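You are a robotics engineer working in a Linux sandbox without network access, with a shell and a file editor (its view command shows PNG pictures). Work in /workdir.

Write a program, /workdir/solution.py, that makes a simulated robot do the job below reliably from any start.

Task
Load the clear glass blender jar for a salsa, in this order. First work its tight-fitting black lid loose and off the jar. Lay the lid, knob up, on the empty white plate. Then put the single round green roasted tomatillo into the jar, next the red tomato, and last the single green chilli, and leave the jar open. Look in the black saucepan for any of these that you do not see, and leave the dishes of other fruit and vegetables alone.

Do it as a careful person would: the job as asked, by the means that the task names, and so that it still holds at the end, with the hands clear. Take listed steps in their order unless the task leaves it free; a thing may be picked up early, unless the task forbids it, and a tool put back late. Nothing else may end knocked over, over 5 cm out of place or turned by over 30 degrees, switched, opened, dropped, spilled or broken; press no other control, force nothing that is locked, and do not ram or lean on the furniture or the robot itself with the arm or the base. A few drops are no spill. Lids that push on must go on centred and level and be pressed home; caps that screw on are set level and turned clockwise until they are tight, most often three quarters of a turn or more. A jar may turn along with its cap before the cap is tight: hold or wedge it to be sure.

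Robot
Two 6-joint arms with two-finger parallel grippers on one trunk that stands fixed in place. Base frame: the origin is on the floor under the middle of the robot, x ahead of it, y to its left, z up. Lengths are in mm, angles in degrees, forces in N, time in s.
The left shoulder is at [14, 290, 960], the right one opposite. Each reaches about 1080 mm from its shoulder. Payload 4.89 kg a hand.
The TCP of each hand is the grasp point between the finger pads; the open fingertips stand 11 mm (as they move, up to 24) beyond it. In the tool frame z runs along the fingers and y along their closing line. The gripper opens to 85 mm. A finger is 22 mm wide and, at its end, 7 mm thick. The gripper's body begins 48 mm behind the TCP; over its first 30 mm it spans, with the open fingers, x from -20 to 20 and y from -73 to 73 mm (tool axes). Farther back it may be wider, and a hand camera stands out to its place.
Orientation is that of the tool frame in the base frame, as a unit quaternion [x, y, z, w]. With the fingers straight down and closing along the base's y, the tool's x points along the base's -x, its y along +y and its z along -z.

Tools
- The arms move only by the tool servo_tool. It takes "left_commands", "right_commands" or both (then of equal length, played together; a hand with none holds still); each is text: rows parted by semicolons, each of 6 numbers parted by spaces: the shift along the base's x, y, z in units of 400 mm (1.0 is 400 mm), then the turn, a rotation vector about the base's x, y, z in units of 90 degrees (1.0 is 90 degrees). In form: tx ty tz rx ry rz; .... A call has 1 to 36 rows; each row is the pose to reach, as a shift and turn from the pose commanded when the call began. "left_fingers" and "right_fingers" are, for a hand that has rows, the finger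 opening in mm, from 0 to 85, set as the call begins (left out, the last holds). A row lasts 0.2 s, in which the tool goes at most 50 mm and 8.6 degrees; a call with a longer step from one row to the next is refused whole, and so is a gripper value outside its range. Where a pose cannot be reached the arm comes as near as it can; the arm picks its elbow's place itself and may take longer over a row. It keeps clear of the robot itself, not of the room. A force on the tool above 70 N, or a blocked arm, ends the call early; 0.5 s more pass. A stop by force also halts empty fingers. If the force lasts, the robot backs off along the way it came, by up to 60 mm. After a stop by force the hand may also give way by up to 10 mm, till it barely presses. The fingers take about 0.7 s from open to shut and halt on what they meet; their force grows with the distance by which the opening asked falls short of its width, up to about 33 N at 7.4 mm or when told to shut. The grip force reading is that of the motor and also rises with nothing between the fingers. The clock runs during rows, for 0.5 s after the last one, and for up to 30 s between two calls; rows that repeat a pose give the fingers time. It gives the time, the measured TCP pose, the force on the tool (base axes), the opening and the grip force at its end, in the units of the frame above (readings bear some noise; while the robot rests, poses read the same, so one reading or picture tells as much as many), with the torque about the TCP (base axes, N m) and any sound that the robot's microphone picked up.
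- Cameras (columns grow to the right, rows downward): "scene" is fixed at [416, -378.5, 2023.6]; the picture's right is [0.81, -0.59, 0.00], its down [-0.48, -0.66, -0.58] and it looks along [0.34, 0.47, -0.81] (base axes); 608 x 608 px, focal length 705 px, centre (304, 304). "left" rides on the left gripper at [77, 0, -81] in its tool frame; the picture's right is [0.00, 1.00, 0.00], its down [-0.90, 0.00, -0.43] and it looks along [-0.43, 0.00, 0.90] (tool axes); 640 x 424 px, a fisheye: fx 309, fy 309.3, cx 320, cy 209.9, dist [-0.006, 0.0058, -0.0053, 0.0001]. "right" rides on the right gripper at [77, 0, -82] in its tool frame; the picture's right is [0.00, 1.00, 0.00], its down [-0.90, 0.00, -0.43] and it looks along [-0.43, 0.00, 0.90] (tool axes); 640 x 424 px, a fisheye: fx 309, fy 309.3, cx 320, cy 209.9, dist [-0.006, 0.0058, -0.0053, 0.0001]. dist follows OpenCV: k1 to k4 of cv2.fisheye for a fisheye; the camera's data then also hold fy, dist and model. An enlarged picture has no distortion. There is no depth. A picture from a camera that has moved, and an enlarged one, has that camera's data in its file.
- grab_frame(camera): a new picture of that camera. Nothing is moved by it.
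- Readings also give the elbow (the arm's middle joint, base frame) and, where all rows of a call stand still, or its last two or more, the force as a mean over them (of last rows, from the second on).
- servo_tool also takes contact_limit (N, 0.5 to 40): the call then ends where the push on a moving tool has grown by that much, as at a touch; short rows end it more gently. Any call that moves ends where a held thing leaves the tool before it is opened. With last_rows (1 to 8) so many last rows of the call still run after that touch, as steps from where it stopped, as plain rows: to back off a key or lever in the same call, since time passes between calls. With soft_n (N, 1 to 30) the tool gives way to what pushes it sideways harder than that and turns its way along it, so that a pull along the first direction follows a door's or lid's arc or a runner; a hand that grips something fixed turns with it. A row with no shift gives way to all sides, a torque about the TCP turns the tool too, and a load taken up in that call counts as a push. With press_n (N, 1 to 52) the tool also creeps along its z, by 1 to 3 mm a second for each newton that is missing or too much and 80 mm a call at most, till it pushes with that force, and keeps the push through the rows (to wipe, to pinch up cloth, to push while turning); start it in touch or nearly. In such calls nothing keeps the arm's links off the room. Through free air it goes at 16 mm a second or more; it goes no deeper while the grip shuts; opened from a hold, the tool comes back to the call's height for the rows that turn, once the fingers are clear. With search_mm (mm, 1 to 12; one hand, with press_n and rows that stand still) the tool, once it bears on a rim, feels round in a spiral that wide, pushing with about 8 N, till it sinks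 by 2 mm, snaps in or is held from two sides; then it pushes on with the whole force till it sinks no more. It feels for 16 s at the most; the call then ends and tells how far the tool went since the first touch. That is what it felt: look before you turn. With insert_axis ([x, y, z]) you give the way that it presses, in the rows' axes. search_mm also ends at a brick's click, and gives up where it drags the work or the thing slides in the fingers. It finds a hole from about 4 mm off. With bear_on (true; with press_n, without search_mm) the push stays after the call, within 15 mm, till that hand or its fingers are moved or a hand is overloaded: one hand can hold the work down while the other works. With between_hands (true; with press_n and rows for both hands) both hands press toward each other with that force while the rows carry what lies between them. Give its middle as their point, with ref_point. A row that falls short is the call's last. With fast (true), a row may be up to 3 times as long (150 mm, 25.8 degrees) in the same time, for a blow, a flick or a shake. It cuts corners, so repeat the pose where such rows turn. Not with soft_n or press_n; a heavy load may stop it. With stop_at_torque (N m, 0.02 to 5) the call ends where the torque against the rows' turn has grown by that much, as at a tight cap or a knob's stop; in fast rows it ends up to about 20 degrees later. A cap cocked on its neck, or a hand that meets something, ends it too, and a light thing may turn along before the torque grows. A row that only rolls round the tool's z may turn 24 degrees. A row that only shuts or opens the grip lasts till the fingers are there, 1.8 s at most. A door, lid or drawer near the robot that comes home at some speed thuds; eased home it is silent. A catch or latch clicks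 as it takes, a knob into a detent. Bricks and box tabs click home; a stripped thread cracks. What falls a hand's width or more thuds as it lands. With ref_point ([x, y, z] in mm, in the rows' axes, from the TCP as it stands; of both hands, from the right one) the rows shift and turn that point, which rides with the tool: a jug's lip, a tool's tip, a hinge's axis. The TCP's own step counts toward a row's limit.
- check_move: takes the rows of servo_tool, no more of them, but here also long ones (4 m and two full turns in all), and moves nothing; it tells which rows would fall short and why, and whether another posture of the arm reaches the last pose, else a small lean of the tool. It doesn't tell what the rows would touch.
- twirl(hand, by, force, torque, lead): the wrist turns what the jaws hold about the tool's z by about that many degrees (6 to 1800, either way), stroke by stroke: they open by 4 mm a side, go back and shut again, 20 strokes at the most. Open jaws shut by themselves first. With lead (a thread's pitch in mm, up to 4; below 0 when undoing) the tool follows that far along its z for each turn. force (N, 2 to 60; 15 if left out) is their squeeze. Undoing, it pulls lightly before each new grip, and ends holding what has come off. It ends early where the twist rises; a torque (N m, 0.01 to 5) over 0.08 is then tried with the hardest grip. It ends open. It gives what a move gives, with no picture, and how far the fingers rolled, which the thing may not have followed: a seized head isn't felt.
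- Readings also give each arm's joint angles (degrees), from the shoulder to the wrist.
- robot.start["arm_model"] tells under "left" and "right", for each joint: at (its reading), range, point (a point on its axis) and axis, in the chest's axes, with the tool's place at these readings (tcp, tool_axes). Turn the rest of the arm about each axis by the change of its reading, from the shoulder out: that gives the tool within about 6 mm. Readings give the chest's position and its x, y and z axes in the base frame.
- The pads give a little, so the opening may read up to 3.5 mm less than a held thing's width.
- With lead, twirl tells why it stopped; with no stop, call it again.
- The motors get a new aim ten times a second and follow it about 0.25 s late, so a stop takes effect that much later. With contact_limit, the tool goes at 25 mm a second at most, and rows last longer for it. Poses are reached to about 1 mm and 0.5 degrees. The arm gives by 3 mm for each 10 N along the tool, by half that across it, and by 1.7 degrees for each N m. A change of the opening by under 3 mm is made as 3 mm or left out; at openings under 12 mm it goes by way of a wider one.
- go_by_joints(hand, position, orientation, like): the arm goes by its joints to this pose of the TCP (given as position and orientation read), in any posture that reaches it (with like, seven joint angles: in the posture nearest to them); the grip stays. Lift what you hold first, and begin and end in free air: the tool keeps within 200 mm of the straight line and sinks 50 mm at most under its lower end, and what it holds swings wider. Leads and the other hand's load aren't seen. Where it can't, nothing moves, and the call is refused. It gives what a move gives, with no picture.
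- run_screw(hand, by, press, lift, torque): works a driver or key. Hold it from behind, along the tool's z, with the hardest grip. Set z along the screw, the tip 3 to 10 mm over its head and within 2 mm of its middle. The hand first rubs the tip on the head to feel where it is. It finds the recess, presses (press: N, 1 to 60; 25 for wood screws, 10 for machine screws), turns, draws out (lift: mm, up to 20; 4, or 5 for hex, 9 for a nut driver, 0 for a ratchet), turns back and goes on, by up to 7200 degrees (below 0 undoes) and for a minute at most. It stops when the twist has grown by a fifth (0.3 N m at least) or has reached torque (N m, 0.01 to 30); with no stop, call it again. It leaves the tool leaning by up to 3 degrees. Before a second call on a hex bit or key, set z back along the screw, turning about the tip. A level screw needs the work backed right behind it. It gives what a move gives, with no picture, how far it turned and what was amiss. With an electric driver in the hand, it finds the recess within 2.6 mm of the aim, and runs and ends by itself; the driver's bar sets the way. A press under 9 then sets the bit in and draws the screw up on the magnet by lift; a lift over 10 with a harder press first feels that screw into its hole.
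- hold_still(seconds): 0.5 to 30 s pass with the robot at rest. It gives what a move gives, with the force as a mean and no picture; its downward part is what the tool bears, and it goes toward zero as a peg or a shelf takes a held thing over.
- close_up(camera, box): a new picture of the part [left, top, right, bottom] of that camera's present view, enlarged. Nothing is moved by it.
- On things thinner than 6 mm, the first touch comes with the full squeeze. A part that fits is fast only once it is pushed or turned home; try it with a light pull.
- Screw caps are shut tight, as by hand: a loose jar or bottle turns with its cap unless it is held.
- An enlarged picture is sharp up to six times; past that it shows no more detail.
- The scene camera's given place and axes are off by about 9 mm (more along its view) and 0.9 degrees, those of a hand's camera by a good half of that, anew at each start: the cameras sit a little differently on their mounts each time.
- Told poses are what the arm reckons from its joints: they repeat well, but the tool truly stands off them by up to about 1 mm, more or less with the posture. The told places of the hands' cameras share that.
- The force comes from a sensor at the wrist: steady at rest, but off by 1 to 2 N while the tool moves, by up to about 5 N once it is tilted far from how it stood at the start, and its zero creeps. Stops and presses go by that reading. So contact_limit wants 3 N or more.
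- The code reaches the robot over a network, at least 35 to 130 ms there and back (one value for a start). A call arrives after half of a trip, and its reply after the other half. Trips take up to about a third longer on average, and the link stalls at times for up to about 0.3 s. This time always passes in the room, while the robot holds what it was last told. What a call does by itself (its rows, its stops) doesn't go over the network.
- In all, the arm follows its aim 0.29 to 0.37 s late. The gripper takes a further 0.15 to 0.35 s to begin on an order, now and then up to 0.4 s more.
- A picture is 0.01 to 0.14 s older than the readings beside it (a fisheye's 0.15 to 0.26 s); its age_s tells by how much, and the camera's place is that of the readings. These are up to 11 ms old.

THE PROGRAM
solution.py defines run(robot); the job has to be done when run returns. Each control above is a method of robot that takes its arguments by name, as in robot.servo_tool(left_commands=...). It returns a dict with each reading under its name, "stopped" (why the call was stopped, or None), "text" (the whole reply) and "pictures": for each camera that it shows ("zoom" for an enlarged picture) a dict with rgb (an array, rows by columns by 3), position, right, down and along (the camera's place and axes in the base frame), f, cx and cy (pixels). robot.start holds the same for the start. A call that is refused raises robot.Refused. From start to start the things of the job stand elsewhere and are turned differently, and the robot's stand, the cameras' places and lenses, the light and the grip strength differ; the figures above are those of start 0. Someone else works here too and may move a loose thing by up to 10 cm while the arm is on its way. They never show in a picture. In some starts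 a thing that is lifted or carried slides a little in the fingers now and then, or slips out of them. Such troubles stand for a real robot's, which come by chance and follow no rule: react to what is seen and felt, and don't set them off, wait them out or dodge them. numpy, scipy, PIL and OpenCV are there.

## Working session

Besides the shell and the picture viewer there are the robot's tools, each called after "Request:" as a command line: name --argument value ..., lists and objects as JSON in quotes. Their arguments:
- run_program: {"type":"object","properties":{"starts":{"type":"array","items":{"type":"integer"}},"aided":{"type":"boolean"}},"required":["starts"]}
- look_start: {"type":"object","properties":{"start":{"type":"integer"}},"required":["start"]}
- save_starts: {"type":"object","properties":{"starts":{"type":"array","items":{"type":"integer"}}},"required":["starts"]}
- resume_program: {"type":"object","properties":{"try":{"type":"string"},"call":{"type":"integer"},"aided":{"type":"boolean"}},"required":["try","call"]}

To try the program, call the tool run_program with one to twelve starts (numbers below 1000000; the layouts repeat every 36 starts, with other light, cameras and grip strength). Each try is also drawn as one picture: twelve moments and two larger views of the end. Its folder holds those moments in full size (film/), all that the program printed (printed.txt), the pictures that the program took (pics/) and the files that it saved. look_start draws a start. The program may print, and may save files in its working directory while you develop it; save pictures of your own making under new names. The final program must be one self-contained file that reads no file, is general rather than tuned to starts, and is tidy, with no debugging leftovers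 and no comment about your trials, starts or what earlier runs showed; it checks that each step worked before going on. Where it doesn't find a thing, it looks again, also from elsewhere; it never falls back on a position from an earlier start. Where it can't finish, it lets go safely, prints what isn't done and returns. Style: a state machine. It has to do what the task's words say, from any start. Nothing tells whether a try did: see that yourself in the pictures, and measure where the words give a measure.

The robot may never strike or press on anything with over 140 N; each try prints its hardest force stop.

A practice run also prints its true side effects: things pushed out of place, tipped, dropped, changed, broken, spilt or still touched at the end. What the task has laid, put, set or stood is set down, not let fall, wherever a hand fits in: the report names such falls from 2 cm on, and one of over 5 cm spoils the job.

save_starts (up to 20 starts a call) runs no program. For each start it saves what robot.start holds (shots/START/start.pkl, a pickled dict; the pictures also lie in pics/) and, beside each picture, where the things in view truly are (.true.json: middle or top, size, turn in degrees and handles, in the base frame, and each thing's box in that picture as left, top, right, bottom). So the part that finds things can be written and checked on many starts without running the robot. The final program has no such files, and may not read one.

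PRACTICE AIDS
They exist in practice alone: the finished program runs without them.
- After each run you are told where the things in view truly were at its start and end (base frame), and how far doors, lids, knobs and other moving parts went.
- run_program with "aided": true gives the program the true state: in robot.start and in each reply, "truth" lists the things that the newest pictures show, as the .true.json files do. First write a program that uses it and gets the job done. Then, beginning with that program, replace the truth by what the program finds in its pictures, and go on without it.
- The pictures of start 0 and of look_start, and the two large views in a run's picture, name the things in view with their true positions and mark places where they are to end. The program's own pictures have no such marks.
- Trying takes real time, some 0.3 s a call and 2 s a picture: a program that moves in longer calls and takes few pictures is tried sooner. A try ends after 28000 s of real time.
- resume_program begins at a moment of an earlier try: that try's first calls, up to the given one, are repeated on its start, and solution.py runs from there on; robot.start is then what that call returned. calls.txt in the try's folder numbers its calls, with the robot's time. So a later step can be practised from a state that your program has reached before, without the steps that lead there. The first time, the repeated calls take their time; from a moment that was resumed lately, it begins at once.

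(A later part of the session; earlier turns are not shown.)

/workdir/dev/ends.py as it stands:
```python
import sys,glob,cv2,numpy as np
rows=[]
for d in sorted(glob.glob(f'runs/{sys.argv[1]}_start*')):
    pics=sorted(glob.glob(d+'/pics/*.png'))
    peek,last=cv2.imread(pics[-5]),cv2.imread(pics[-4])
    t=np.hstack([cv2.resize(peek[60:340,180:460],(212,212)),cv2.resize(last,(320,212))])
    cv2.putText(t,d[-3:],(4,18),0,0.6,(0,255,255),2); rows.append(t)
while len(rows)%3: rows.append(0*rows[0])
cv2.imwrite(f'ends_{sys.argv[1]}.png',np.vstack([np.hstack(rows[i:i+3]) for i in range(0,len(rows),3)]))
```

View /workdir/ends_078.png

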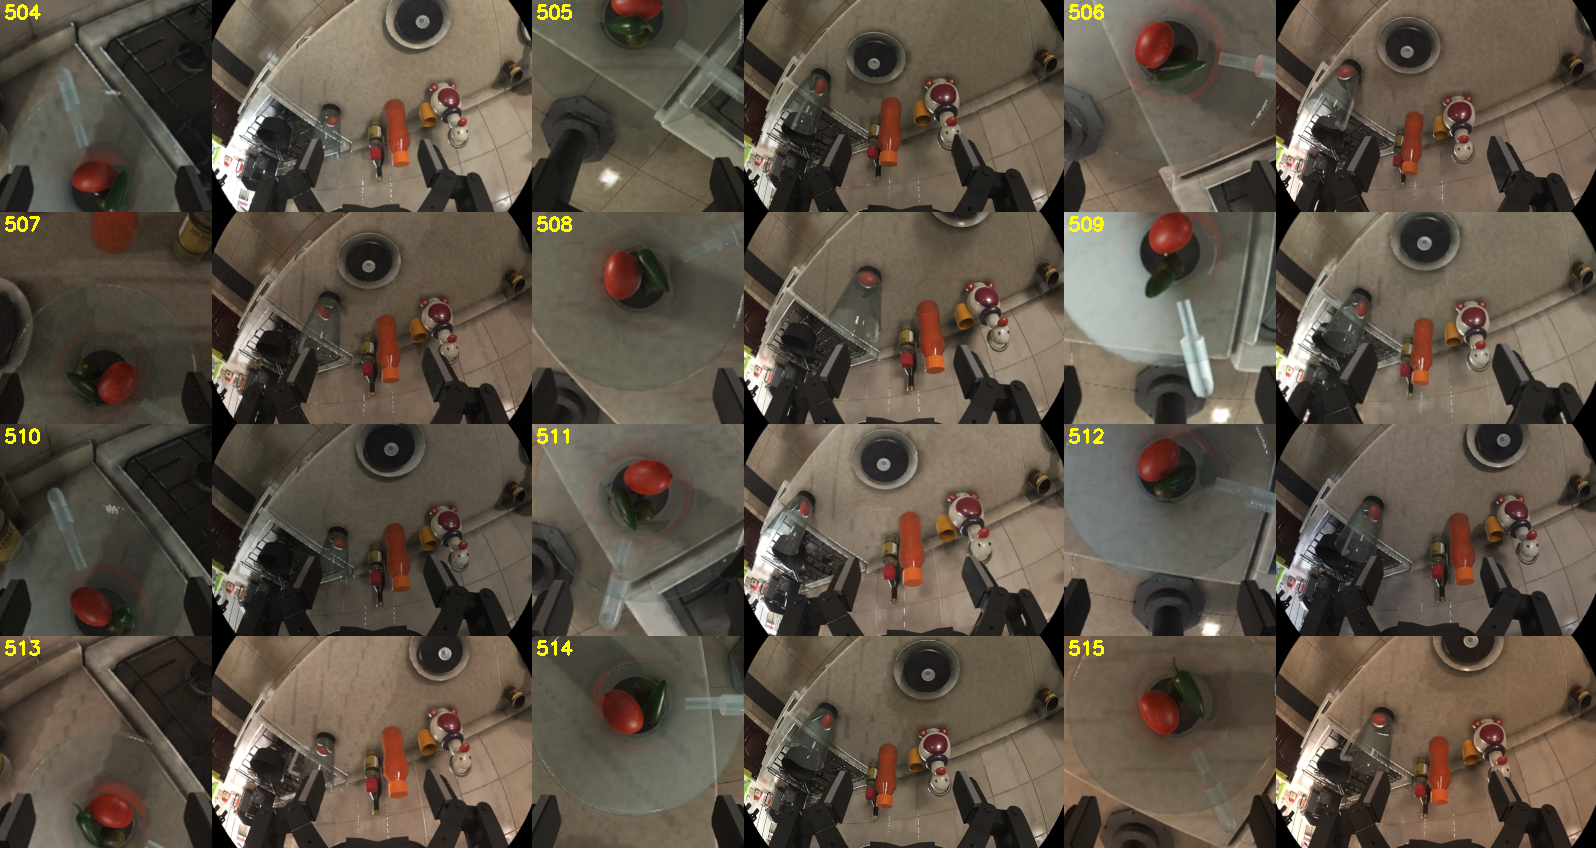

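View /workdir/runs/078_start514/film.png

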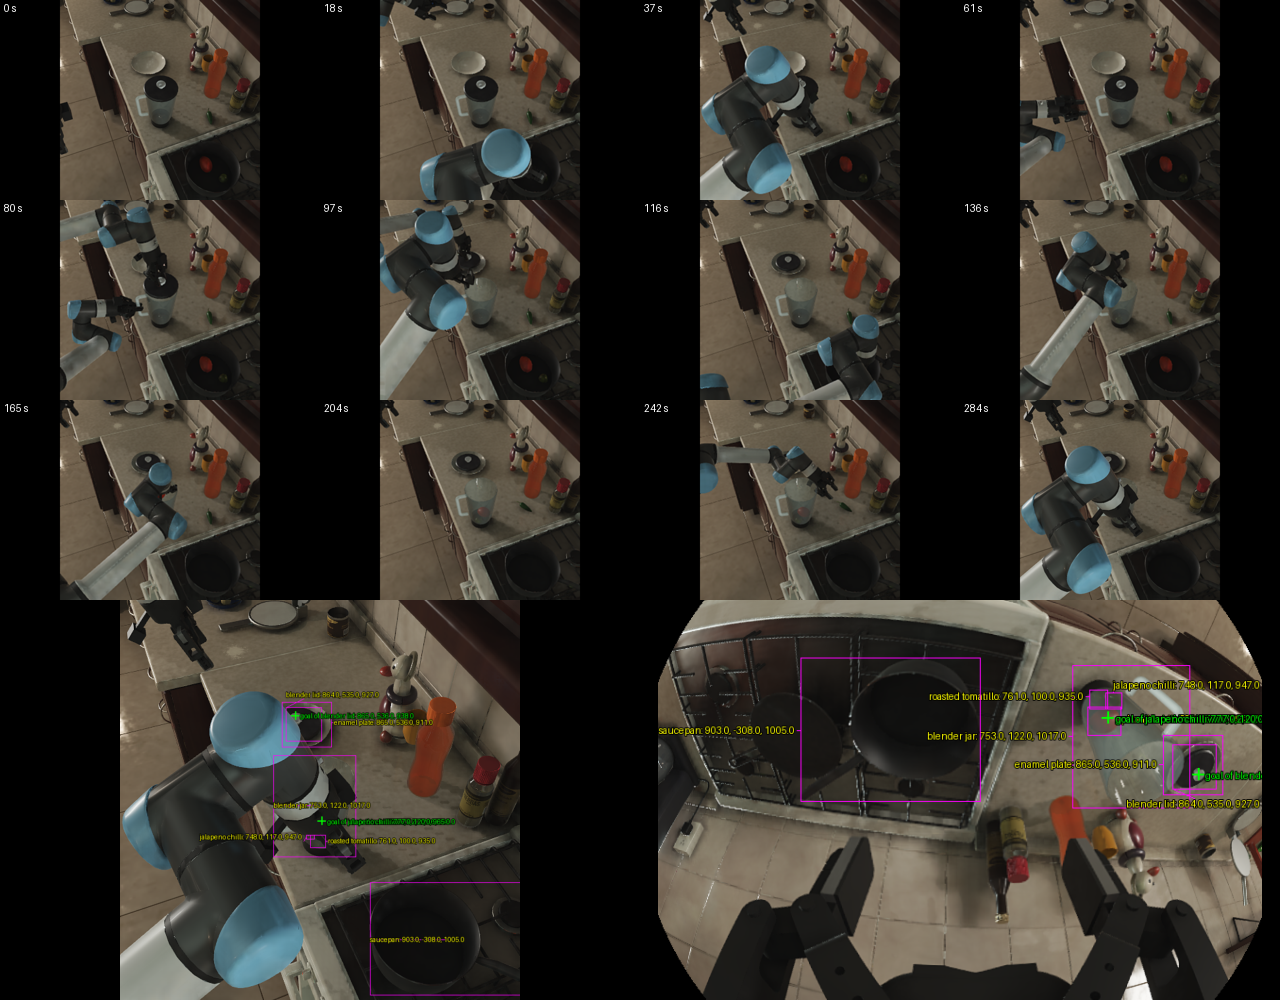

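Request:
run_program --starts '[516,518,520,522,524,525,526,527,529,534,536,538]'

```text
start 516: the program ran to its end; ended at 228 s after 163 calls; force stops 0; side effects: none; picture: runs/079_start516/film.png
truly, at the start (base frame, mm): blender jar middle [913.0, 66.0, 1017.0], turned -81.0 degrees; blender lid middle [909.0, 90.0, 1150.0], turned -81.0 degrees; enamel plate middle [926.0, 581.0, 911.0], turned 106.0 degrees; roasted tomatillo middle [939.0, -335.0, 964.0], turned -93.0 degrees; plum tomato middle [901.0, -255.0, 972.0], turned -95.0 degrees; jalapeno chilli middle [950.0, 321.0, 911.0], turned 90.0 degrees
truly, at the end (base frame, mm): blender jar middle [914.0, 66.0, 1017.0], turned -81.0 degrees; blender lid middle [926.0, 582.0, 927.0], turned -60.0 degrees; enamel plate middle [926.0, 581.0, 911.0], turned 106.0 degrees; roasted tomatillo middle [900.0, 111.0, 936.0], turned 82.0 degrees; plum tomato middle [897.0, 71.0, 952.0], turned -34.0 degrees; jalapeno chilli middle [935.0, 90.0, 944.0], turned 100.0 degrees
truly, parts that move: blender rotor turns from 0 (shut) to 360 (open) degrees: -0 at the start, -0.1 to -0 on the way, -0.1 at the end; oven knob turns from 0 (shut) to 240 (open) degrees: 0 at the start, 0 to 0 on the way, 0 at the end; oven light button slides from 0 (shut) to 4 (open) mm: -0 at the start, -0 to -0 on the way, -0 at the end; pot drawer slides from 0 (shut) to 350 (open) mm: 0 at the start, 0 to 0 on the way, 0 at the end; pan drawer slides from 0 (shut) to 350 (open) mm: 0 at the start, 0 to 0 on the way, 0 at the end; front left burner knob turns from 0 (shut) to 160 (open) degrees: 0 at the start, 0 to 0 on the way, 0 at the end; back left burner knob turns from 0 (shut) to 160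 (open) degrees: 0 at the start, 0 to 0 on the way, 0 at the end; centre burner knob turns from 0 (shut) to 160 (open) degrees: 0 at the start, 0 to 0 on the way, 0 at the end
The jar is loaded and open.

start 518: the program ran to its end; ended at 270 s after 195 calls; force stops 0; side effects: none; picture: runs/079_start518/film.png
truly, at the start (base frame, mm): blender jar middle [769.0, 111.0, 1017.0], turned -3.0 degrees; blender lid middle [745.0, 113.0, 1150.0], turned -3.0 degrees; enamel plate middle [786.0, 548.0, 911.0], turned -41.0 degrees; roasted tomatillo middle [889.0, -285.0, 964.0], turned -93.0 degrees; plum tomato middle [851.0, -205.0, 972.0], turned -95.0 degrees; jalapeno chilli middle [936.0, 184.0, 911.0], turned -97.0 degrees
truly, at the end (base frame, mm): blender jar middle [844.0, 173.0, 1017.0], turned -2.0 degrees; blender lid middle [786.0, 547.0, 927.0], turned -65.0 degrees; enamel plate middle [786.0, 548.0, 911.0], turned -41.0 degrees; roasted tomatillo middle [837.0, 189.0, 935.0], turned -52.0 degrees; plum tomato middle [813.0, 151.0, 954.0], turned 125.0 degrees; jalapeno chilli middle [789.0, 186.0, 954.0], turned -138.0 degrees; saucepan middle [903.0, -308.0, 1005.0], turned -52.0 degrees
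truly, parts that move: blender rotor turns from 0 (shut) to 360 (open) degrees: -0 at the start, -35.5 to 0.1 on the way, -35.5 at the end; pot drawer slides from 0 (shut) to 350 (open) mm: 0 at the start, 0 to 0 on the way, 0 at the end; oven knob turns from 0 (shut) to 240 (open) degrees: 0 at the start, 0 to 0 on the way, 0 at the end; oven light button slides from 0 (shut) to 4 (open) mm: -0 at the start, -0 to -0 on the way, -0 at the end; pan drawer slides from 0 (shut) to 350 (open) mm: 0 at the start, 0 to 0 on the way, 0 at the end; front left burner knob turns from 0 (shut) to 160 (open) degrees: 0 at the start, 0 to 0 on the way, 0 at the end; back left burner knob turns from 0 (shut) to 160 (open) degrees: 0 at the start, 0 to 0 on the way, 0 at the end; centre burner knob turns from 0 (shut) to 160 (open) degrees: 0 at the start, 0 to 0 on the way, 0 at the end
The jar is loaded and open.

start 520: the program ran to its end; ended at 290 s after 206 calls; force stops 0; side effects: none; picture: runs/079_start520/film.png
truly, at the start (base frame, mm): blender jar middle [925.0, 25.0, 1017.0], turned 24.0 degrees; blender lid middle [903.0, 15.0, 1150.0], turned 24.0 degrees; enamel plate middle [873.0, 516.0, 911.0], turned -155.0 degrees; roasted tomatillo middle [889.0, -335.0, 964.0], turned -93.0 degrees; plum tomato middle [851.0, -255.0, 972.0], turned -95.0 degrees; jalapeno chilli middle [949.0, 227.0, 911.0], turned -174.0 degrees
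truly, at the end (base frame, mm): blender jar middle [923.0, 19.0, 1017.0], turned 19.0 degrees; blender lid middle [872.0, 516.0, 927.0], turned -106.0 degrees; enamel plate middle [873.0, 516.0, 911.0], turned -155.0 degrees; roasted tomatillo middle [879.0, 24.0, 935.0], turned 44.0 degrees; plum tomato middle [921.0, 6.0, 949.0], turned -94.0 degrees; jalapeno chilli middle [878.0, 1.0, 948.0], turned 127.0 degrees
truly, parts that move: blender rotor turns from 0 (shut) to 360 (open) degrees: -0 at the start, -5.3 to -0 on the way, -5.3 at the end; pot drawer slides from 0 (shut) to 350 (open) mm: 0 at the start, 0 to 0 on the way, 0 at the end; oven knob turns from 0 (shut) to 240 (open) degrees: 0 at the start, 0 to 0 on the way, 0 at the end; oven light button slides from 0 (shut) to 4 (open) mm: -0 at the start, -0 to -0 on the way, -0 at the end; pan drawer slides from 0 (shut) to 350 (open) mm: 0 at the start, 0 to 0 on the way, 0 at the end; front left burner knob turns from 0 (shut) to 160 (open) degrees: 0 at the start, 0 to 0 on the way, 0 at the end; back left burner knob turns from 0 (shut) to 160 (open) degrees: 0 at the start, 0 to 0 on the way, 0 at the end; centre burner knob turns from 0 (shut) to 160 (open) degrees: 0 at the start, 0 to 0 on the way, 0 at the end
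The jar is loaded and open.

start 522: the program ran to its end; ended at 245 s after 164 calls; force stops 0; side effects: none; picture: runs/079_start522/film.png
truly, at the start (base frame, mm): blender jar middle [779.0, 37.0, 1017.0], turned -178.0 degrees; blender lid middle [803.0, 38.0, 1150.0], turned -178.0 degrees; enamel plate middle [699.0, 382.0, 911.0], turned -121.0 degrees; roasted tomatillo middle [839.0, -334.0, 964.0], turned -93.0 degrees; plum tomato middle [801.0, -255.0, 972.0], turned -95.0 degrees; jalapeno chilli middle [988.0, 170.0, 911.0], turned 178.0 degrees
truly, at the end (base frame, mm): blender jar middle [780.0, 37.0, 1017.0], turned -178.0 degrees; blender lid middle [697.0, 382.0, 927.0], turned 162.0 degrees; enamel plate middle [699.0, 382.0, 911.0], turned -121.0 degrees; roasted tomatillo middle [789.0, 58.0, 935.0], turned 106.0 degrees; plum tomato middle [818.0, 20.0, 948.0], turned -151.0 degrees; jalapeno chilli middle [812.0, 55.0, 956.0], turned -149.0 degrees; saucepan middle [853.0, -358.0, 1005.0], turned -52.0 degrees
truly, parts that move: blender rotor turns from 0 (shut) to 360 (open) degrees: -0 at the start, -0.2 to 0.7 on the way, -0.2 at the end; oven knob turns from 0 (shut) to 240 (open) degrees: 0 at the start, 0 to 0 on the way, 0 at the end; oven light button slides from 0 (shut) to 4 (open) mm: -0 at the start, -0 to -0 on the way, -0 at the end; pot drawer slides from 0 (shut) to 350 (open) mm: 0 at the start, 0 to 0 on the way, 0 at the end; pan drawer slides from 0 (shut) to 350 (open) mm: 0 at the start, 0 to 0 on the way, 0 at the end
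The jar is loaded and open.

start 524: the program ran to its end; ended at 267 s after 190 calls; force stops 0; side effects: none; picture: runs/079_start524/film.png
truly, at the start (base frame, mm): blender jar middle [849.0, 50.0, 1017.0], turned -30.0 degrees; blender lid middle [828.0, 62.0, 1150.0], turned -30.0 degrees; enamel plate middle [784.0, 423.0, 911.0], turned 146.0 degrees; roasted tomatillo middle [889.0, -335.0, 964.0], turned -93.0 degrees; plum tomato middle [851.0, -255.0, 972.0], turned -95.0 degrees; jalapeno chilli middle [1013.0, 236.0, 911.0], turned -44.0 degrees
truly, at the end (base frame, mm): blender jar middle [850.0, 49.0, 1017.0], turned -30.0 degrees; blender lid middle [784.0, 425.0, 927.0], turned -95.0 degrees; enamel plate middle [784.0, 423.0, 911.0], turned 146.0 degrees; roasted tomatillo middle [837.0, 41.0, 935.0], turned -70.0 degrees; plum tomato middle [826.0, 81.0, 950.0], turned -171.0 degrees; jalapeno chilli middle [813.0, 34.0, 952.0], turned -49.0 degrees
truly, parts that move: blender rotor turns from 0 (shut) to 360 (open) degrees: -0 at the start, -1.4 to -0 on the way, -1.4 at the end; pot drawer slides from 0 (shut) to 350 (open) mm: 0 at the start, 0 to 0 on the way, 0 at the end; oven knob turns from 0 (shut) to 240 (open) degrees: 0 at the start, 0 to 0 on the way, 0 at the end; oven light button slides from 0 (shut) to 4 (open) mm: -0 at the start, -0 to -0 on the way, -0 at the end; front left burner knob turns from 0 (shut) to 160 (open) degrees: 0 at the start, 0 to 0 on the way, 0 at the end; pan drawer slides from 0 (shut) to 350 (open) mm: 0 at the start, 0 to 0 on the way, 0 at the end; back left burner knob turns from 0 (shut) to 160 (open) degrees: 0 at the start, 0 to 0 on the way, 0 at the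 end; centre burner knob turns from 0 (shut) to 160 (open) degrees: 0 at the start, 0 to 0 on the way, 0 at the end
The jar is loaded and open.

start 525: the program ran to its end; ended at 256 s after 185 calls; force stops 0; side effects: none; picture: runs/079_start525/film.png
truly, at the start (base frame, mm): blender jar middle [797.0, 115.0, 1017.0], turned -20.0 degrees; blender lid middle [774.0, 124.0, 1150.0], turned -20.0 degrees; enamel plate middle [823.0, 396.0, 911.0], turned 7.0 degrees; roasted tomatillo middle [939.0, -285.0, 964.0], turned -93.0 degrees; plum tomato middle [901.0, -205.0, 972.0], turned -95.0 degrees; jalapeno chilli middle [1036.0, 528.0, 911.0], turned -93.0 degrees
truly, at the end (base frame, mm): blender jar middle [792.0, 122.0, 1017.0], turned -15.0 degrees; blender lid middle [822.0, 395.0, 927.0], turned -91.0 degrees; enamel plate middle [823.0, 396.0, 911.0], turned 7.0 degrees; roasted tomatillo middle [745.0, 126.0, 937.0], turned -157.0 degrees; plum tomato middle [790.0, 123.0, 946.0], turned -103.0 degrees; jalapeno chilli middle [752.0, 152.0, 956.0], turned -154.0 degrees
truly, parts that move: blender rotor turns from 0 (shut) to 360 (open) degrees: -0 at the start, -1.3 to 0.1 on the way, -1.3 at the end; oven knob turns from 0 (shut) to 240 (open) degrees: 0 at the start, 0 to 0 on the way, 0 at the end; oven light button slides from 0 (shut) to 4 (open) mm: -0 at the start, -0 to -0 on the way, -0 at the end; front left burner knob turns from 0 (shut) to 160 (open) degrees: 0 at the start, 0 to 0 on the way, 0 at the end; pot drawer slides from 0 (shut) to 350 (open) mm: 0 at the start, 0 to 0 on the way, 0 at the end; pan drawer slides from 0 (shut) to 350 (open) mm: 0 at the start, 0 to 0 on the way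, 0 at the end; back left burner knob turns from 0 (shut) to 160 (open) degrees: 0 at the start, 0 to 0 on the way, 0 at the end; centre burner knob turns from 0 (shut) to 160 (open) degrees: 0 at the start, 0 to 0 on the way, 0 at the end
The jar is loaded and open.

start 526: the program ran to its end; ended at 319 s after 223 calls; force stops 0; side effects: plum tomato broken; picture: runs/079_start526/film.png
truly, at the start (base frame, mm): blender jar middle [735.0, 207.0, 1017.0], turned -172.0 degrees; blender lid middle [759.0, 211.0, 1150.0], turned -172.0 degrees; enamel plate middle [769.0, 502.0, 911.0], turned -175.0 degrees; roasted tomatillo middle [889.0, -285.0, 964.0], turned -93.0 degrees; plum tomato middle [851.0, -205.0, 972.0], turned -95.0 degrees; jalapeno chilli middle [1002.0, 163.0, 911.0], turned 173.0 degrees
truly, at the end (base frame, mm): blender jar middle [738.0, 207.0, 1017.0], turned -172.0 degrees; blender lid middle [769.0, 503.0, 927.0], turned -112.0 degrees; enamel plate middle [769.0, 502.0, 911.0], turned -175.0 degrees; roasted tomatillo middle [737.0, 215.0, 937.0], turned -166.0 degrees; plum tomato middle [781.0, 218.0, 946.0], turned -75.0 degrees; jalapeno chilli middle [749.0, 189.0, 950.0], turned 150.0 degrees; saucepan middle [903.0, -308.0, 1005.0], turned -52.0 degrees
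truly, parts that move: blender rotor turns from 0 (shut) to 360 (open) degrees: -0 at the start, -0 to 1.5 on the way, 1.4 at the end; pot drawer slides from 0 (shut) to 350 (open) mm: 0 at the start, 0 to 0 on the way, 0 at the end; pan drawer slides from 0 (shut) to 350 (open) mm: 0 at the start, 0 to 0 on the way, 0 at the end; oven knob turns from 0 (shut) to 240 (open) degrees: 0 at the start, 0 to 0 on the way, 0 at the end; oven light button slides from 0 (shut) to 4 (open) mm: -0 at the start, -0 to -0 on the way, -0 at the end; front left burner knob turns from 0 (shut) to 160 (open) degrees: 0 at the start, 0 to 0 on the way, 0 at the end
The jar is loaded and open.

start 527: the program ran to its end; ended at 262 s after 191 calls; force stops 0; side effects: none; picture: runs/079_start527/film.png
truly, at the start (base frame, mm): blender jar middle [850.0, 35.0, 1017.0], turned -10.0 degrees; blender lid middle [826.0, 39.0, 1150.0], turned -10.0 degrees; enamel plate middle [797.0, 486.0, 911.0], turned 38.0 degrees; roasted tomatillo middle [889.0, -334.0, 964.0], turned -93.0 degrees; plum tomato middle [851.0, -255.0, 972.0], turned -95.0 degrees; jalapeno chilli middle [770.0, 268.0, 911.0], turned -85.0 degrees
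truly, at the end (base frame, mm): blender jar middle [852.0, 30.0, 1017.0], turned -12.0 degrees; blender lid middle [797.0, 485.0, 927.0], turned -85.0 degrees; enamel plate middle [797.0, 486.0, 911.0], turned 38.0 degrees; roasted tomatillo middle [804.0, 24.0, 937.0], turned -48.0 degrees; plum tomato middle [834.0, 58.0, 957.0], turned 104.0 degrees; jalapeno chilli middle [839.0, 11.0, 937.0], turned 20.0 degrees
truly, parts that move: blender rotor turns from 0 (shut) to 360 (open) degrees: -0 at the start, -0.1 to 1.5 on the way, 1.5 at the end; pot drawer slides from 0 (shut) to 350 (open) mm: 0 at the start, 0 to 0 on the way, 0 at the end; oven knob turns from 0 (shut) to 240 (open) degrees: 0 at the start, 0 to 0 on the way, 0 at the end; oven light button slides from 0 (shut) to 4 (open) mm: -0 at the start, -0 to -0 on the way, -0 at the end; pan drawer slides from 0 (shut) to 350 (open) mm: 0 at the start, 0 to 0 on the way, 0 at the end; front left burner knob turns from 0 (shut) to 160 (open) degrees: 0 at the start, 0 to 0 on the way, 0 at the end; back left burner knob turns from 0 (shut) to 160 (open) degrees: 0 at the start, 0 to 0 on the way, 0 at the end; centre burner knob turns from 0 (shut) to 160 (open) degrees: 0 at the start, 0 to 0 on the way, 0 at the end
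The jar is loaded and open.

start 529: the program ran to its end; ended at 247 s after 187 calls; force stops 0; side effects: none; picture: runs/079_start529/film.png
truly, at the start (base frame, mm): blender jar middle [721.0, 9.0, 1017.0], turned -70.0 degrees; blender lid middle [713.0, 32.0, 1150.0], turned -70.0 degrees; enamel plate middle [718.0, 511.0, 911.0], turned -179.0 degrees; roasted tomatillo middle [839.0, -335.0, 964.0], turned -93.0 degrees; plum tomato middle [801.0, -255.0, 972.0], turned -95.0 degrees; jalapeno chilli middle [880.0, 286.0, 911.0], turned 120.0 degrees
truly, at the end (base frame, mm): blender jar middle [715.0, 4.0, 1017.0], turned -74.0 degrees; blender lid middle [719.0, 509.0, 927.0], turned -121.0 degrees; enamel plate middle [718.0, 511.0, 911.0], turned -179.0 degrees; roasted tomatillo middle [720.0, 10.0, 937.0], turned -71.0 degrees; plum tomato middle [705.0, 49.0, 956.0], turned 164.0 degrees; jalapeno chilli middle [693.0, 1.0, 957.0], turned 155.0 degrees; saucepan middle [853.0, -358.0, 1005.0], turned -52.0 degrees
truly, parts that move: blender rotor turns from 0 (shut) to 360 (open) degrees: -0 at the start, -1.8 to -0 on the way, -1.8 at the end; oven knob turns from 0 (shut) to 240 (open) degrees: 0 at the start, 0 to 0 on the way, 0 at the end; front left burner knob turns from 0 (shut) to 160 (open) degrees: 0 at the start, 0 to 0 on the way, 0 at the end; back left burner knob turns from 0 (shut) to 160 (open) degrees: 0 at the start, 0 to 0 on the way, 0 at the end; pot drawer slides from 0 (shut) to 350 (open) mm: 0 at the start, 0 to 0 on the way, 0 at the end; pan drawer slides from 0 (shut) to 350 (open) mm: 0 at the start, 0 to 0 on the way, 0 at the end; centre burner knob turns from 0 (shut)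 to 160 (open) degrees: 0 at the start, 0 to 0 on the way, 0 at the end; oven light button slides from 0 (shut) to 4 (open) mm: -0 at the start, -0 to -0 on the way, -0 at the end
The jar is loaded and open.

start 534: the program ran to its end; ended at 263 s after 185 calls; force stops 0; side effects: none; picture: runs/079_start534/film.png
truly, at the start (base frame, mm): blender jar middle [804.0, 107.0, 1017.0], turned -28.0 degrees; blender lid middle [783.0, 118.0, 1150.0], turned -28.0 degrees; enamel plate middle [884.0, 362.0, 911.0], turned -161.0 degrees; roasted tomatillo middle [939.0, -284.0, 964.0], turned -93.0 degrees; plum tomato middle [901.0, -205.0, 972.0], turned -95.0 degrees; jalapeno chilli middle [980.0, 80.0, 911.0], turned -101.0 degrees
truly, at the end (base frame, mm): blender jar middle [805.0, 103.0, 1017.0], turned -30.0 degrees; blender lid middle [885.0, 363.0, 927.0], turned -79.0 degrees; enamel plate middle [884.0, 362.0, 911.0], turned -161.0 degrees; roasted tomatillo middle [757.0, 119.0, 939.0], turned 59.0 degrees; plum tomato middle [805.0, 107.0, 950.0], turned -117.0 degrees; jalapeno chilli middle [772.0, 138.0, 953.0], turned -164.0 degrees
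truly, parts that move: blender rotor turns from 0 (shut) to 360 (open) degrees: -0 at the start, -1.9 to -0 on the way, -1.9 at the end; oven knob turns from 0 (shut) to 240 (open) degrees: 0 at the start, 0 to 0 on the way, 0 at the end; oven light button slides from 0 (shut) to 4 (open) mm: -0 at the start, -0 to -0 on the way, -0 at the end; front left burner knob turns from 0 (shut) to 160 (open) degrees: 0 at the start, 0 to 0 on the way, 0 at the end; pot drawer slides from 0 (shut) to 350 (open) mm: 0 at the start, 0 to 0 on the way, 0 at the end; pan drawer slides from 0 (shut) to 350 (open) mm: 0 at the start, 0 to 0 on the way, 0 at the end; back left burner knob turns from 0 (shut) to 160 (open) degrees: 0 at the start, 0 to 0 on the way, 0 at the end; centre burner knob turns from 0 (shut) to 160 (open) degrees: 0 at the start, 0 to 0 on the way, 0 at the end
The jar is loaded and open.

start 536: the program ran to its end; ended at 270 s after 195 calls; force stops 0; side effects: none; picture: runs/079_start536/film.png
truly, at the start (base frame, mm): blender jar middle [784.0, 143.0, 1017.0], turned 25.0 degrees; blender lid middle [762.0, 133.0, 1150.0], turned 25.0 degrees; enamel plate middle [850.0, 639.0, 911.0], turned 132.0 degrees; roasted tomatillo middle [889.0, -335.0, 964.0], turned -93.0 degrees; plum tomato middle [851.0, -255.0, 972.0], turned -95.0 degrees; jalapeno chilli middle [944.0, 340.0, 911.0], turned -10.0 degrees
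truly, at the end (base frame, mm): blender jar middle [786.0, 131.0, 1017.0], turned 20.0 degrees; blender lid middle [853.0, 639.0, 927.0], turned -32.0 degrees; enamel plate middle [850.0, 639.0, 911.0], turned 132.0 degrees; roasted tomatillo middle [756.0, 148.0, 936.0], turned 42.0 degrees; plum tomato middle [778.0, 106.0, 950.0], turned -139.0 degrees; jalapeno chilli middle [750.0, 126.0, 953.0], turned 27.0 degrees
truly, parts that move: blender rotor turns from 0 (shut) to 360 (open) degrees: -0 at the start, -0 to 1 on the way, 1 at the end; pot drawer slides from 0 (shut) to 350 (open) mm: 0 at the start, 0 to 0 on the way, 0 at the end; oven knob turns from 0 (shut) to 240 (open) degrees: 0 at the start, 0 to 0 on the way, 0 at the end; oven light button slides from 0 (shut) to 4 (open) mm: -0 at the start, -0 to -0 on the way, -0 at the end; pan drawer slides from 0 (shut) to 350 (open) mm: 0 at the start, 0 to 0 on the way, 0 at the end; front left burner knob turns from 0 (shut) to 160 (open) degrees: 0 at the start, 0 to 0 on the way, 0 at the end; back left burner knob turns from 0 (shut) to 160 (open) degrees: 0 at the start, 0 to 0 on the way, 0 at the end; centre burner knob turns from 0 (shut) to 160 (open) degrees: 0 at the start, 0 to 0 on the way, 0 at the end
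The jar is loaded and open.

start 538: the program ran to its end; ended at 278 s after 200 calls; force stops 0; side effects: none; picture: runs/079_start538/film.png
truly, at the start (base frame, mm): blender jar middle [909.0, 74.0, 1017.0], turned 7.0 degrees; blender lid middle [885.0, 72.0, 1150.0], turned 7.0 degrees; enamel plate middle [809.0, 434.0, 911.0], turned 173.0 degrees; roasted tomatillo middle [939.0, -285.0, 964.0], turned -93.0 degrees; plum tomato middle [901.0, -205.0, 972.0], turned -95.0 degrees; jalapeno chilli middle [1082.0, 232.0, 911.0], turned 152.0 degrees
truly, at the end (base frame, mm): blender jar middle [967.0, 45.0, 1017.0], turned 7.0 degrees; blender lid middle [811.0, 431.0, 927.0], turned -99.0 degrees; enamel plate middle [809.0, 434.0, 911.0], turned 173.0 degrees; roasted tomatillo middle [945.0, 67.0, 935.0], turned -137.0 degrees; plum tomato middle [937.0, 21.0, 952.0], turned 145.0 degrees; jalapeno chilli middle [959.0, 51.0, 954.0], turned 156.0 degrees
truly, parts that move: blender rotor turns from 0 (shut) to 360 (open) degrees: -0 at the start, -15.8 to 0.2 on the way, -15.8 at the end; pot drawer slides from 0 (shut) to 350 (open) mm: 0 at the start, 0 to 0 on the way, 0 at the end; oven knob turns from 0 (shut) to 240 (open) degrees: 0 at the start, 0 to 0 on the way, 0 at the end; oven light button slides from 0 (shut) to 4 (open) mm: -0 at the start, -0 to -0 on the way, -0 at the end; front left burner knob turns from 0 (shut) to 160 (open) degrees: 0 at the start, 0 to 0 on the way, 0 at the end; pan drawer slides from 0 (shut) to 350 (open) mm: 0 at the start, 0 to 0 on the way, 0 at the end; back left burner knob turns from 0 (shut) to 160 (open) degrees: 0 at the start, 0 to 0 on the way, 0 at the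 end; centre burner knob turns from 0 (shut) to 160 (open) degrees: 0 at the start, 0 to 0 on the way, 0 at the end
The jar is loaded and open.
```

```bash
cd /workdir && python dev/ends.py 079; sed -n 150,200p runs/079_start526/calls.txt | paste - - - -; for d in runs/03[2-9]* runs/04* runs/05* runs/06[01]*; do echo "== $d $(wc -l < $d/solution.py 2>/dev/null)"; head -c 420 $d/printed.txt; echo; done | cut -c1-220 | head -230
```

```text
150 213.1 s servo_tool	151 214.4 s servo_tool	152 214.5 s check_move	153 216.1 s servo_tool
154 216.4 s check_move	155 221.4 s servo_tool	156 221.6 s check_move	157 225.8 s servo_tool
158 226.0 s grab_frame	159 227.3 s check_move	160 231.5 s servo_tool	161 232.0 s check_move
162 235.7 s servo_tool	163 235.8 s grab_frame	164 236.0 s check_move	165 240.5 s servo_tool
166 241.9 s servo_tool	167 244.2 s servo_tool	168 245.5 s servo_tool	169 245.6 s check_move
170 247.3 s servo_tool	171 248.4 s check_move	172 251.9 s servo_tool	173 252.0 s grab_frame
174 252.2 s grab_frame	175 252.5 s check_move	176 253.7 s servo_tool	177 253.8 s check_move
178 256.6 s servo_tool	179 257.9 s servo_tool	180 258.0 s check_move	181 259.6 s servo_tool
182 259.9 s check_move	183 265.1 s servo_tool	184 265.4 s check_move	185 269.5 s servo_tool
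186 269.6 s grab_frame	187 273.2 s check_move	188 278.3 s servo_tool	189 278.4 s grab_frame
190 278.6 s check_move	191 279.9 s servo_tool	192 280.0 s check_move	193 284.0 s servo_tool
194 285.6 s servo_tool	195 287.6 s servo_tool	196 287.6 s check_move	197 289.4 s servo_tool
198 290.5 s check_move	199 293.5 s servo_tool	200 293.6 s grab_frame	
== runs/032_start193 1949
start [698.4, 183.9, 1099.1] [48.0, 54.8, 0.0, 37.8, 112.1, 147.9, -112.9] 
   TEXT taken
CHECK {'stopped': None, 'text': "right hand would fall short: row 3, 4, 5 (row 3: the arm would meet the robot's body; short by 8.0 mm and 4.0 degrees; no clear posture reaches the last pose from here; it does with the t
== runs/033_start193 1959
603 row 8, 9, 10, 11, 12, 13, 14, 15, 16, 17, 18, 19, 20, 21, 22, 23, 24, 25, 26, 27, 28, 29, 30, 31, 32, 33, 34, 35, 36 (row 8: the arm would meet the robot's body; short by 64.0 mm and 28.0 degrees; ano

== runs/034_start121 2039
The jar is loaded and open.
END clock 284 calls 199 cpu 42 troubles 0

== runs/034_start132 2039
The jar is loaded and open.
END clock 298 calls 201 cpu 37 troubles 0

== runs/034_start136 2039
The jar is loaded and open.
END clock 286 calls 198 cpu 38 troubles 0

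== runs/034_start141 2039
The jar is loaded and open.
END clock 227 calls 167 cpu 31 troubles 0

== runs/034_start157 2039
The jar is loaded and open.
END clock 276 calls 199 cpu 38 troubles 0

== runs/034_start161 2039
The jar is loaded and open.
END clock 335 calls 235 cpu 44 troubles 0

== runs/034_start168 2039
The jar is loaded and open.
END clock 265 calls 191 cpu 37 troubles 0

== runs/034_start171 2039
The jar is loaded and open.
END clock 345 calls 249 cpu 51 troubles 0

== runs/034_start172 2039
The jar is loaded and open.
END clock 290 calls 205 cpu 35 troubles 0

== runs/034_start177 2039
The jar is loaded and open.
END clock 226 calls 165 cpu 29 troubles 0

== runs/034_start193 2039
The jar is loaded and open.
END clock 302 calls 222 cpu 40 troubles 0

== runs/034_start197 2039
The jar is loaded and open.
END clock 347 calls 239 cpu 50 troubles 0

== runs/035_start200 2041
The jar is loaded and open.
END clock 274 calls 193 cpu 37 troubles 0

== runs/035_start201 2041
The jar is loaded and open.
END clock 261 calls 189 cpu 36 troubles 0

== runs/035_start202 2041
The jar is loaded and open.
END clock 313 calls 217 cpu 48 troubles 0

== runs/035_start203 2041
The jar is loaded and open.
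END clock 266 calls 193 cpu 41 troubles 0

== runs/035_start204 2041
The jar is loaded and open.
END clock 261 calls 189 cpu 38 troubles 0

== runs/035_start205 2041
The jar is loaded and open.
END clock 229 calls 161 cpu 44 troubles 0

== runs/035_start206 2041
The jar is loaded and open.
END clock 295 calls 197 cpu 33 troubles 0

== runs/035_start207 2041
The jar is loaded and open.
END clock 344 calls 256 cpu 52 troubles 0

== runs/035_start208 2041
The jar is loaded and open.
END clock 269 calls 191 cpu 37 troubles 0

== runs/035_start209 2041
Could not pull the lid off: the left hand cannot reach it.
Could not pull the lid off: the left hand cannot reach it.
Could not pull the lid off: the left hand cannot reach it.
Could not pull the lid off: the left hand cannot reach it.
Could not pull the lid off: the left hand cannot reach it.
Could not pull the lid off: the left hand cannot reach it.
Could not pull the lid off: the left hand cannot reach it.
Could n
== runs/035_start210 2041
The jar is loaded and open.
END clock 249 calls 188 cpu 35 troubles 0

== runs/035_start211 2041
The jar is loaded and open.
END clock 221 calls 165 cpu 34 troubles 0

== runs/036_start209 2061
The jar is loaded and open.
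END clock 233 calls 157 cpu 37 troubles 0

== runs/036_start212 2061
The jar is loaded and open.
END clock 262 calls 193 cpu 41 troubles 0

== runs/036_start213 2061
The jar is loaded and open.
END clock 233 calls 159 cpu 30 troubles 0

== runs/036_start214 2061
The jar is loaded and open.
END clock 287 calls 198 cpu 33 troubles 0

== runs/036_start215 2061
The jar is loaded and open.
END clock 239 calls 163 cpu 27 troubles 0

== runs/036_start216 2061
The jar is loaded and open.
END clock 308 calls 225 cpu 30 troubles 0

== runs/036_start219 2061
The jar is loaded and open.
END clock 319 calls 214 cpu 37 troubles 0

== runs/036_start222 2061
The jar is loaded and open.
END clock 314 calls 223 cpu 38 troubles 0

== runs/036_start229 2061
The jar is loaded and open.
END clock 266 calls 189 cpu 38 troubles 0

== runs/036_start232 2061
The jar is loaded and open.
END clock 289 calls 209 cpu 38 troubles 0

== runs/036_start242 2061
The jar is loaded and open.
END clock 294 calls 209 cpu 31 troubles 0

== runs/036_start244 2061
The jar is loaded and open.
END clock 270 calls 196 cpu 38 troubles 0

== runs/037_start217 2061
The jar is loaded and open.
END clock 255 calls 165 cpu 42 troubles 0

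== runs/037_start218 2061
The jar is loaded and open.
END clock 251 calls 191 cpu 43 troubles 0

== runs/037_start220 2061
The jar is loaded and open.
END clock 261 calls 187 cpu 39 troubles 0

== runs/037_start221 2061
The jar is loaded and open.
END clock 228 calls 161 cpu 39 troubles 0

== runs/037_start223 2061
The jar is loaded and open.
END clock 242 calls 163 cpu 46 troubles 0

== runs/037_start224 2061
The jar is loaded and open.
END clock 232 calls 167 cpu 38 troubles 0

== runs/037_start225 2061
The jar is loaded and open.
END clock 239 calls 157 cpu 36 troubles 0

== runs/037_start226 2061
The jar is loaded and open.
END clock 241 calls 161 cpu 48 troubles 0

== runs/037_start227 2061
The jar is loaded and open.
END clock 305 calls 221 cpu 50 troubles 0

== runs/037_start228 2061
The jar is loaded and open.
END clock 242 calls 164 cpu 31 troubles 0

== runs/037_start230 2061
The jar is loaded and open.
END clock 273 calls 195 cpu 42 troubles 0

== runs/037_start231 2061
The jar is loaded and open.
END clock 269 calls 193 cpu 42 troubles 0

== runs/038_start227 2061
The jar is loaded and open.
END clock 292 calls 222 cpu 34 troubles 0

== runs/038_start229 2061
The jar is loaded and open.
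END clock 260 calls 193 cpu 29 troubles 0

== runs/038_start230 2061
The jar is loaded and open.
END clock 262 calls 195 cpu 30 troubles 0

== runs/039_start231 5
202.7 38.4 9.2
203.8 38.4 8.9

== runs/040_start231 5
200.5 47.9 2.1
201.6 41.7 0.0

== runs/041_start231 5
198.5 50.4 0.1
199.6 50.4 0.0

== runs/042_start231 6
47 -> 47.6 0.3  | 47.6 0.9 None
```

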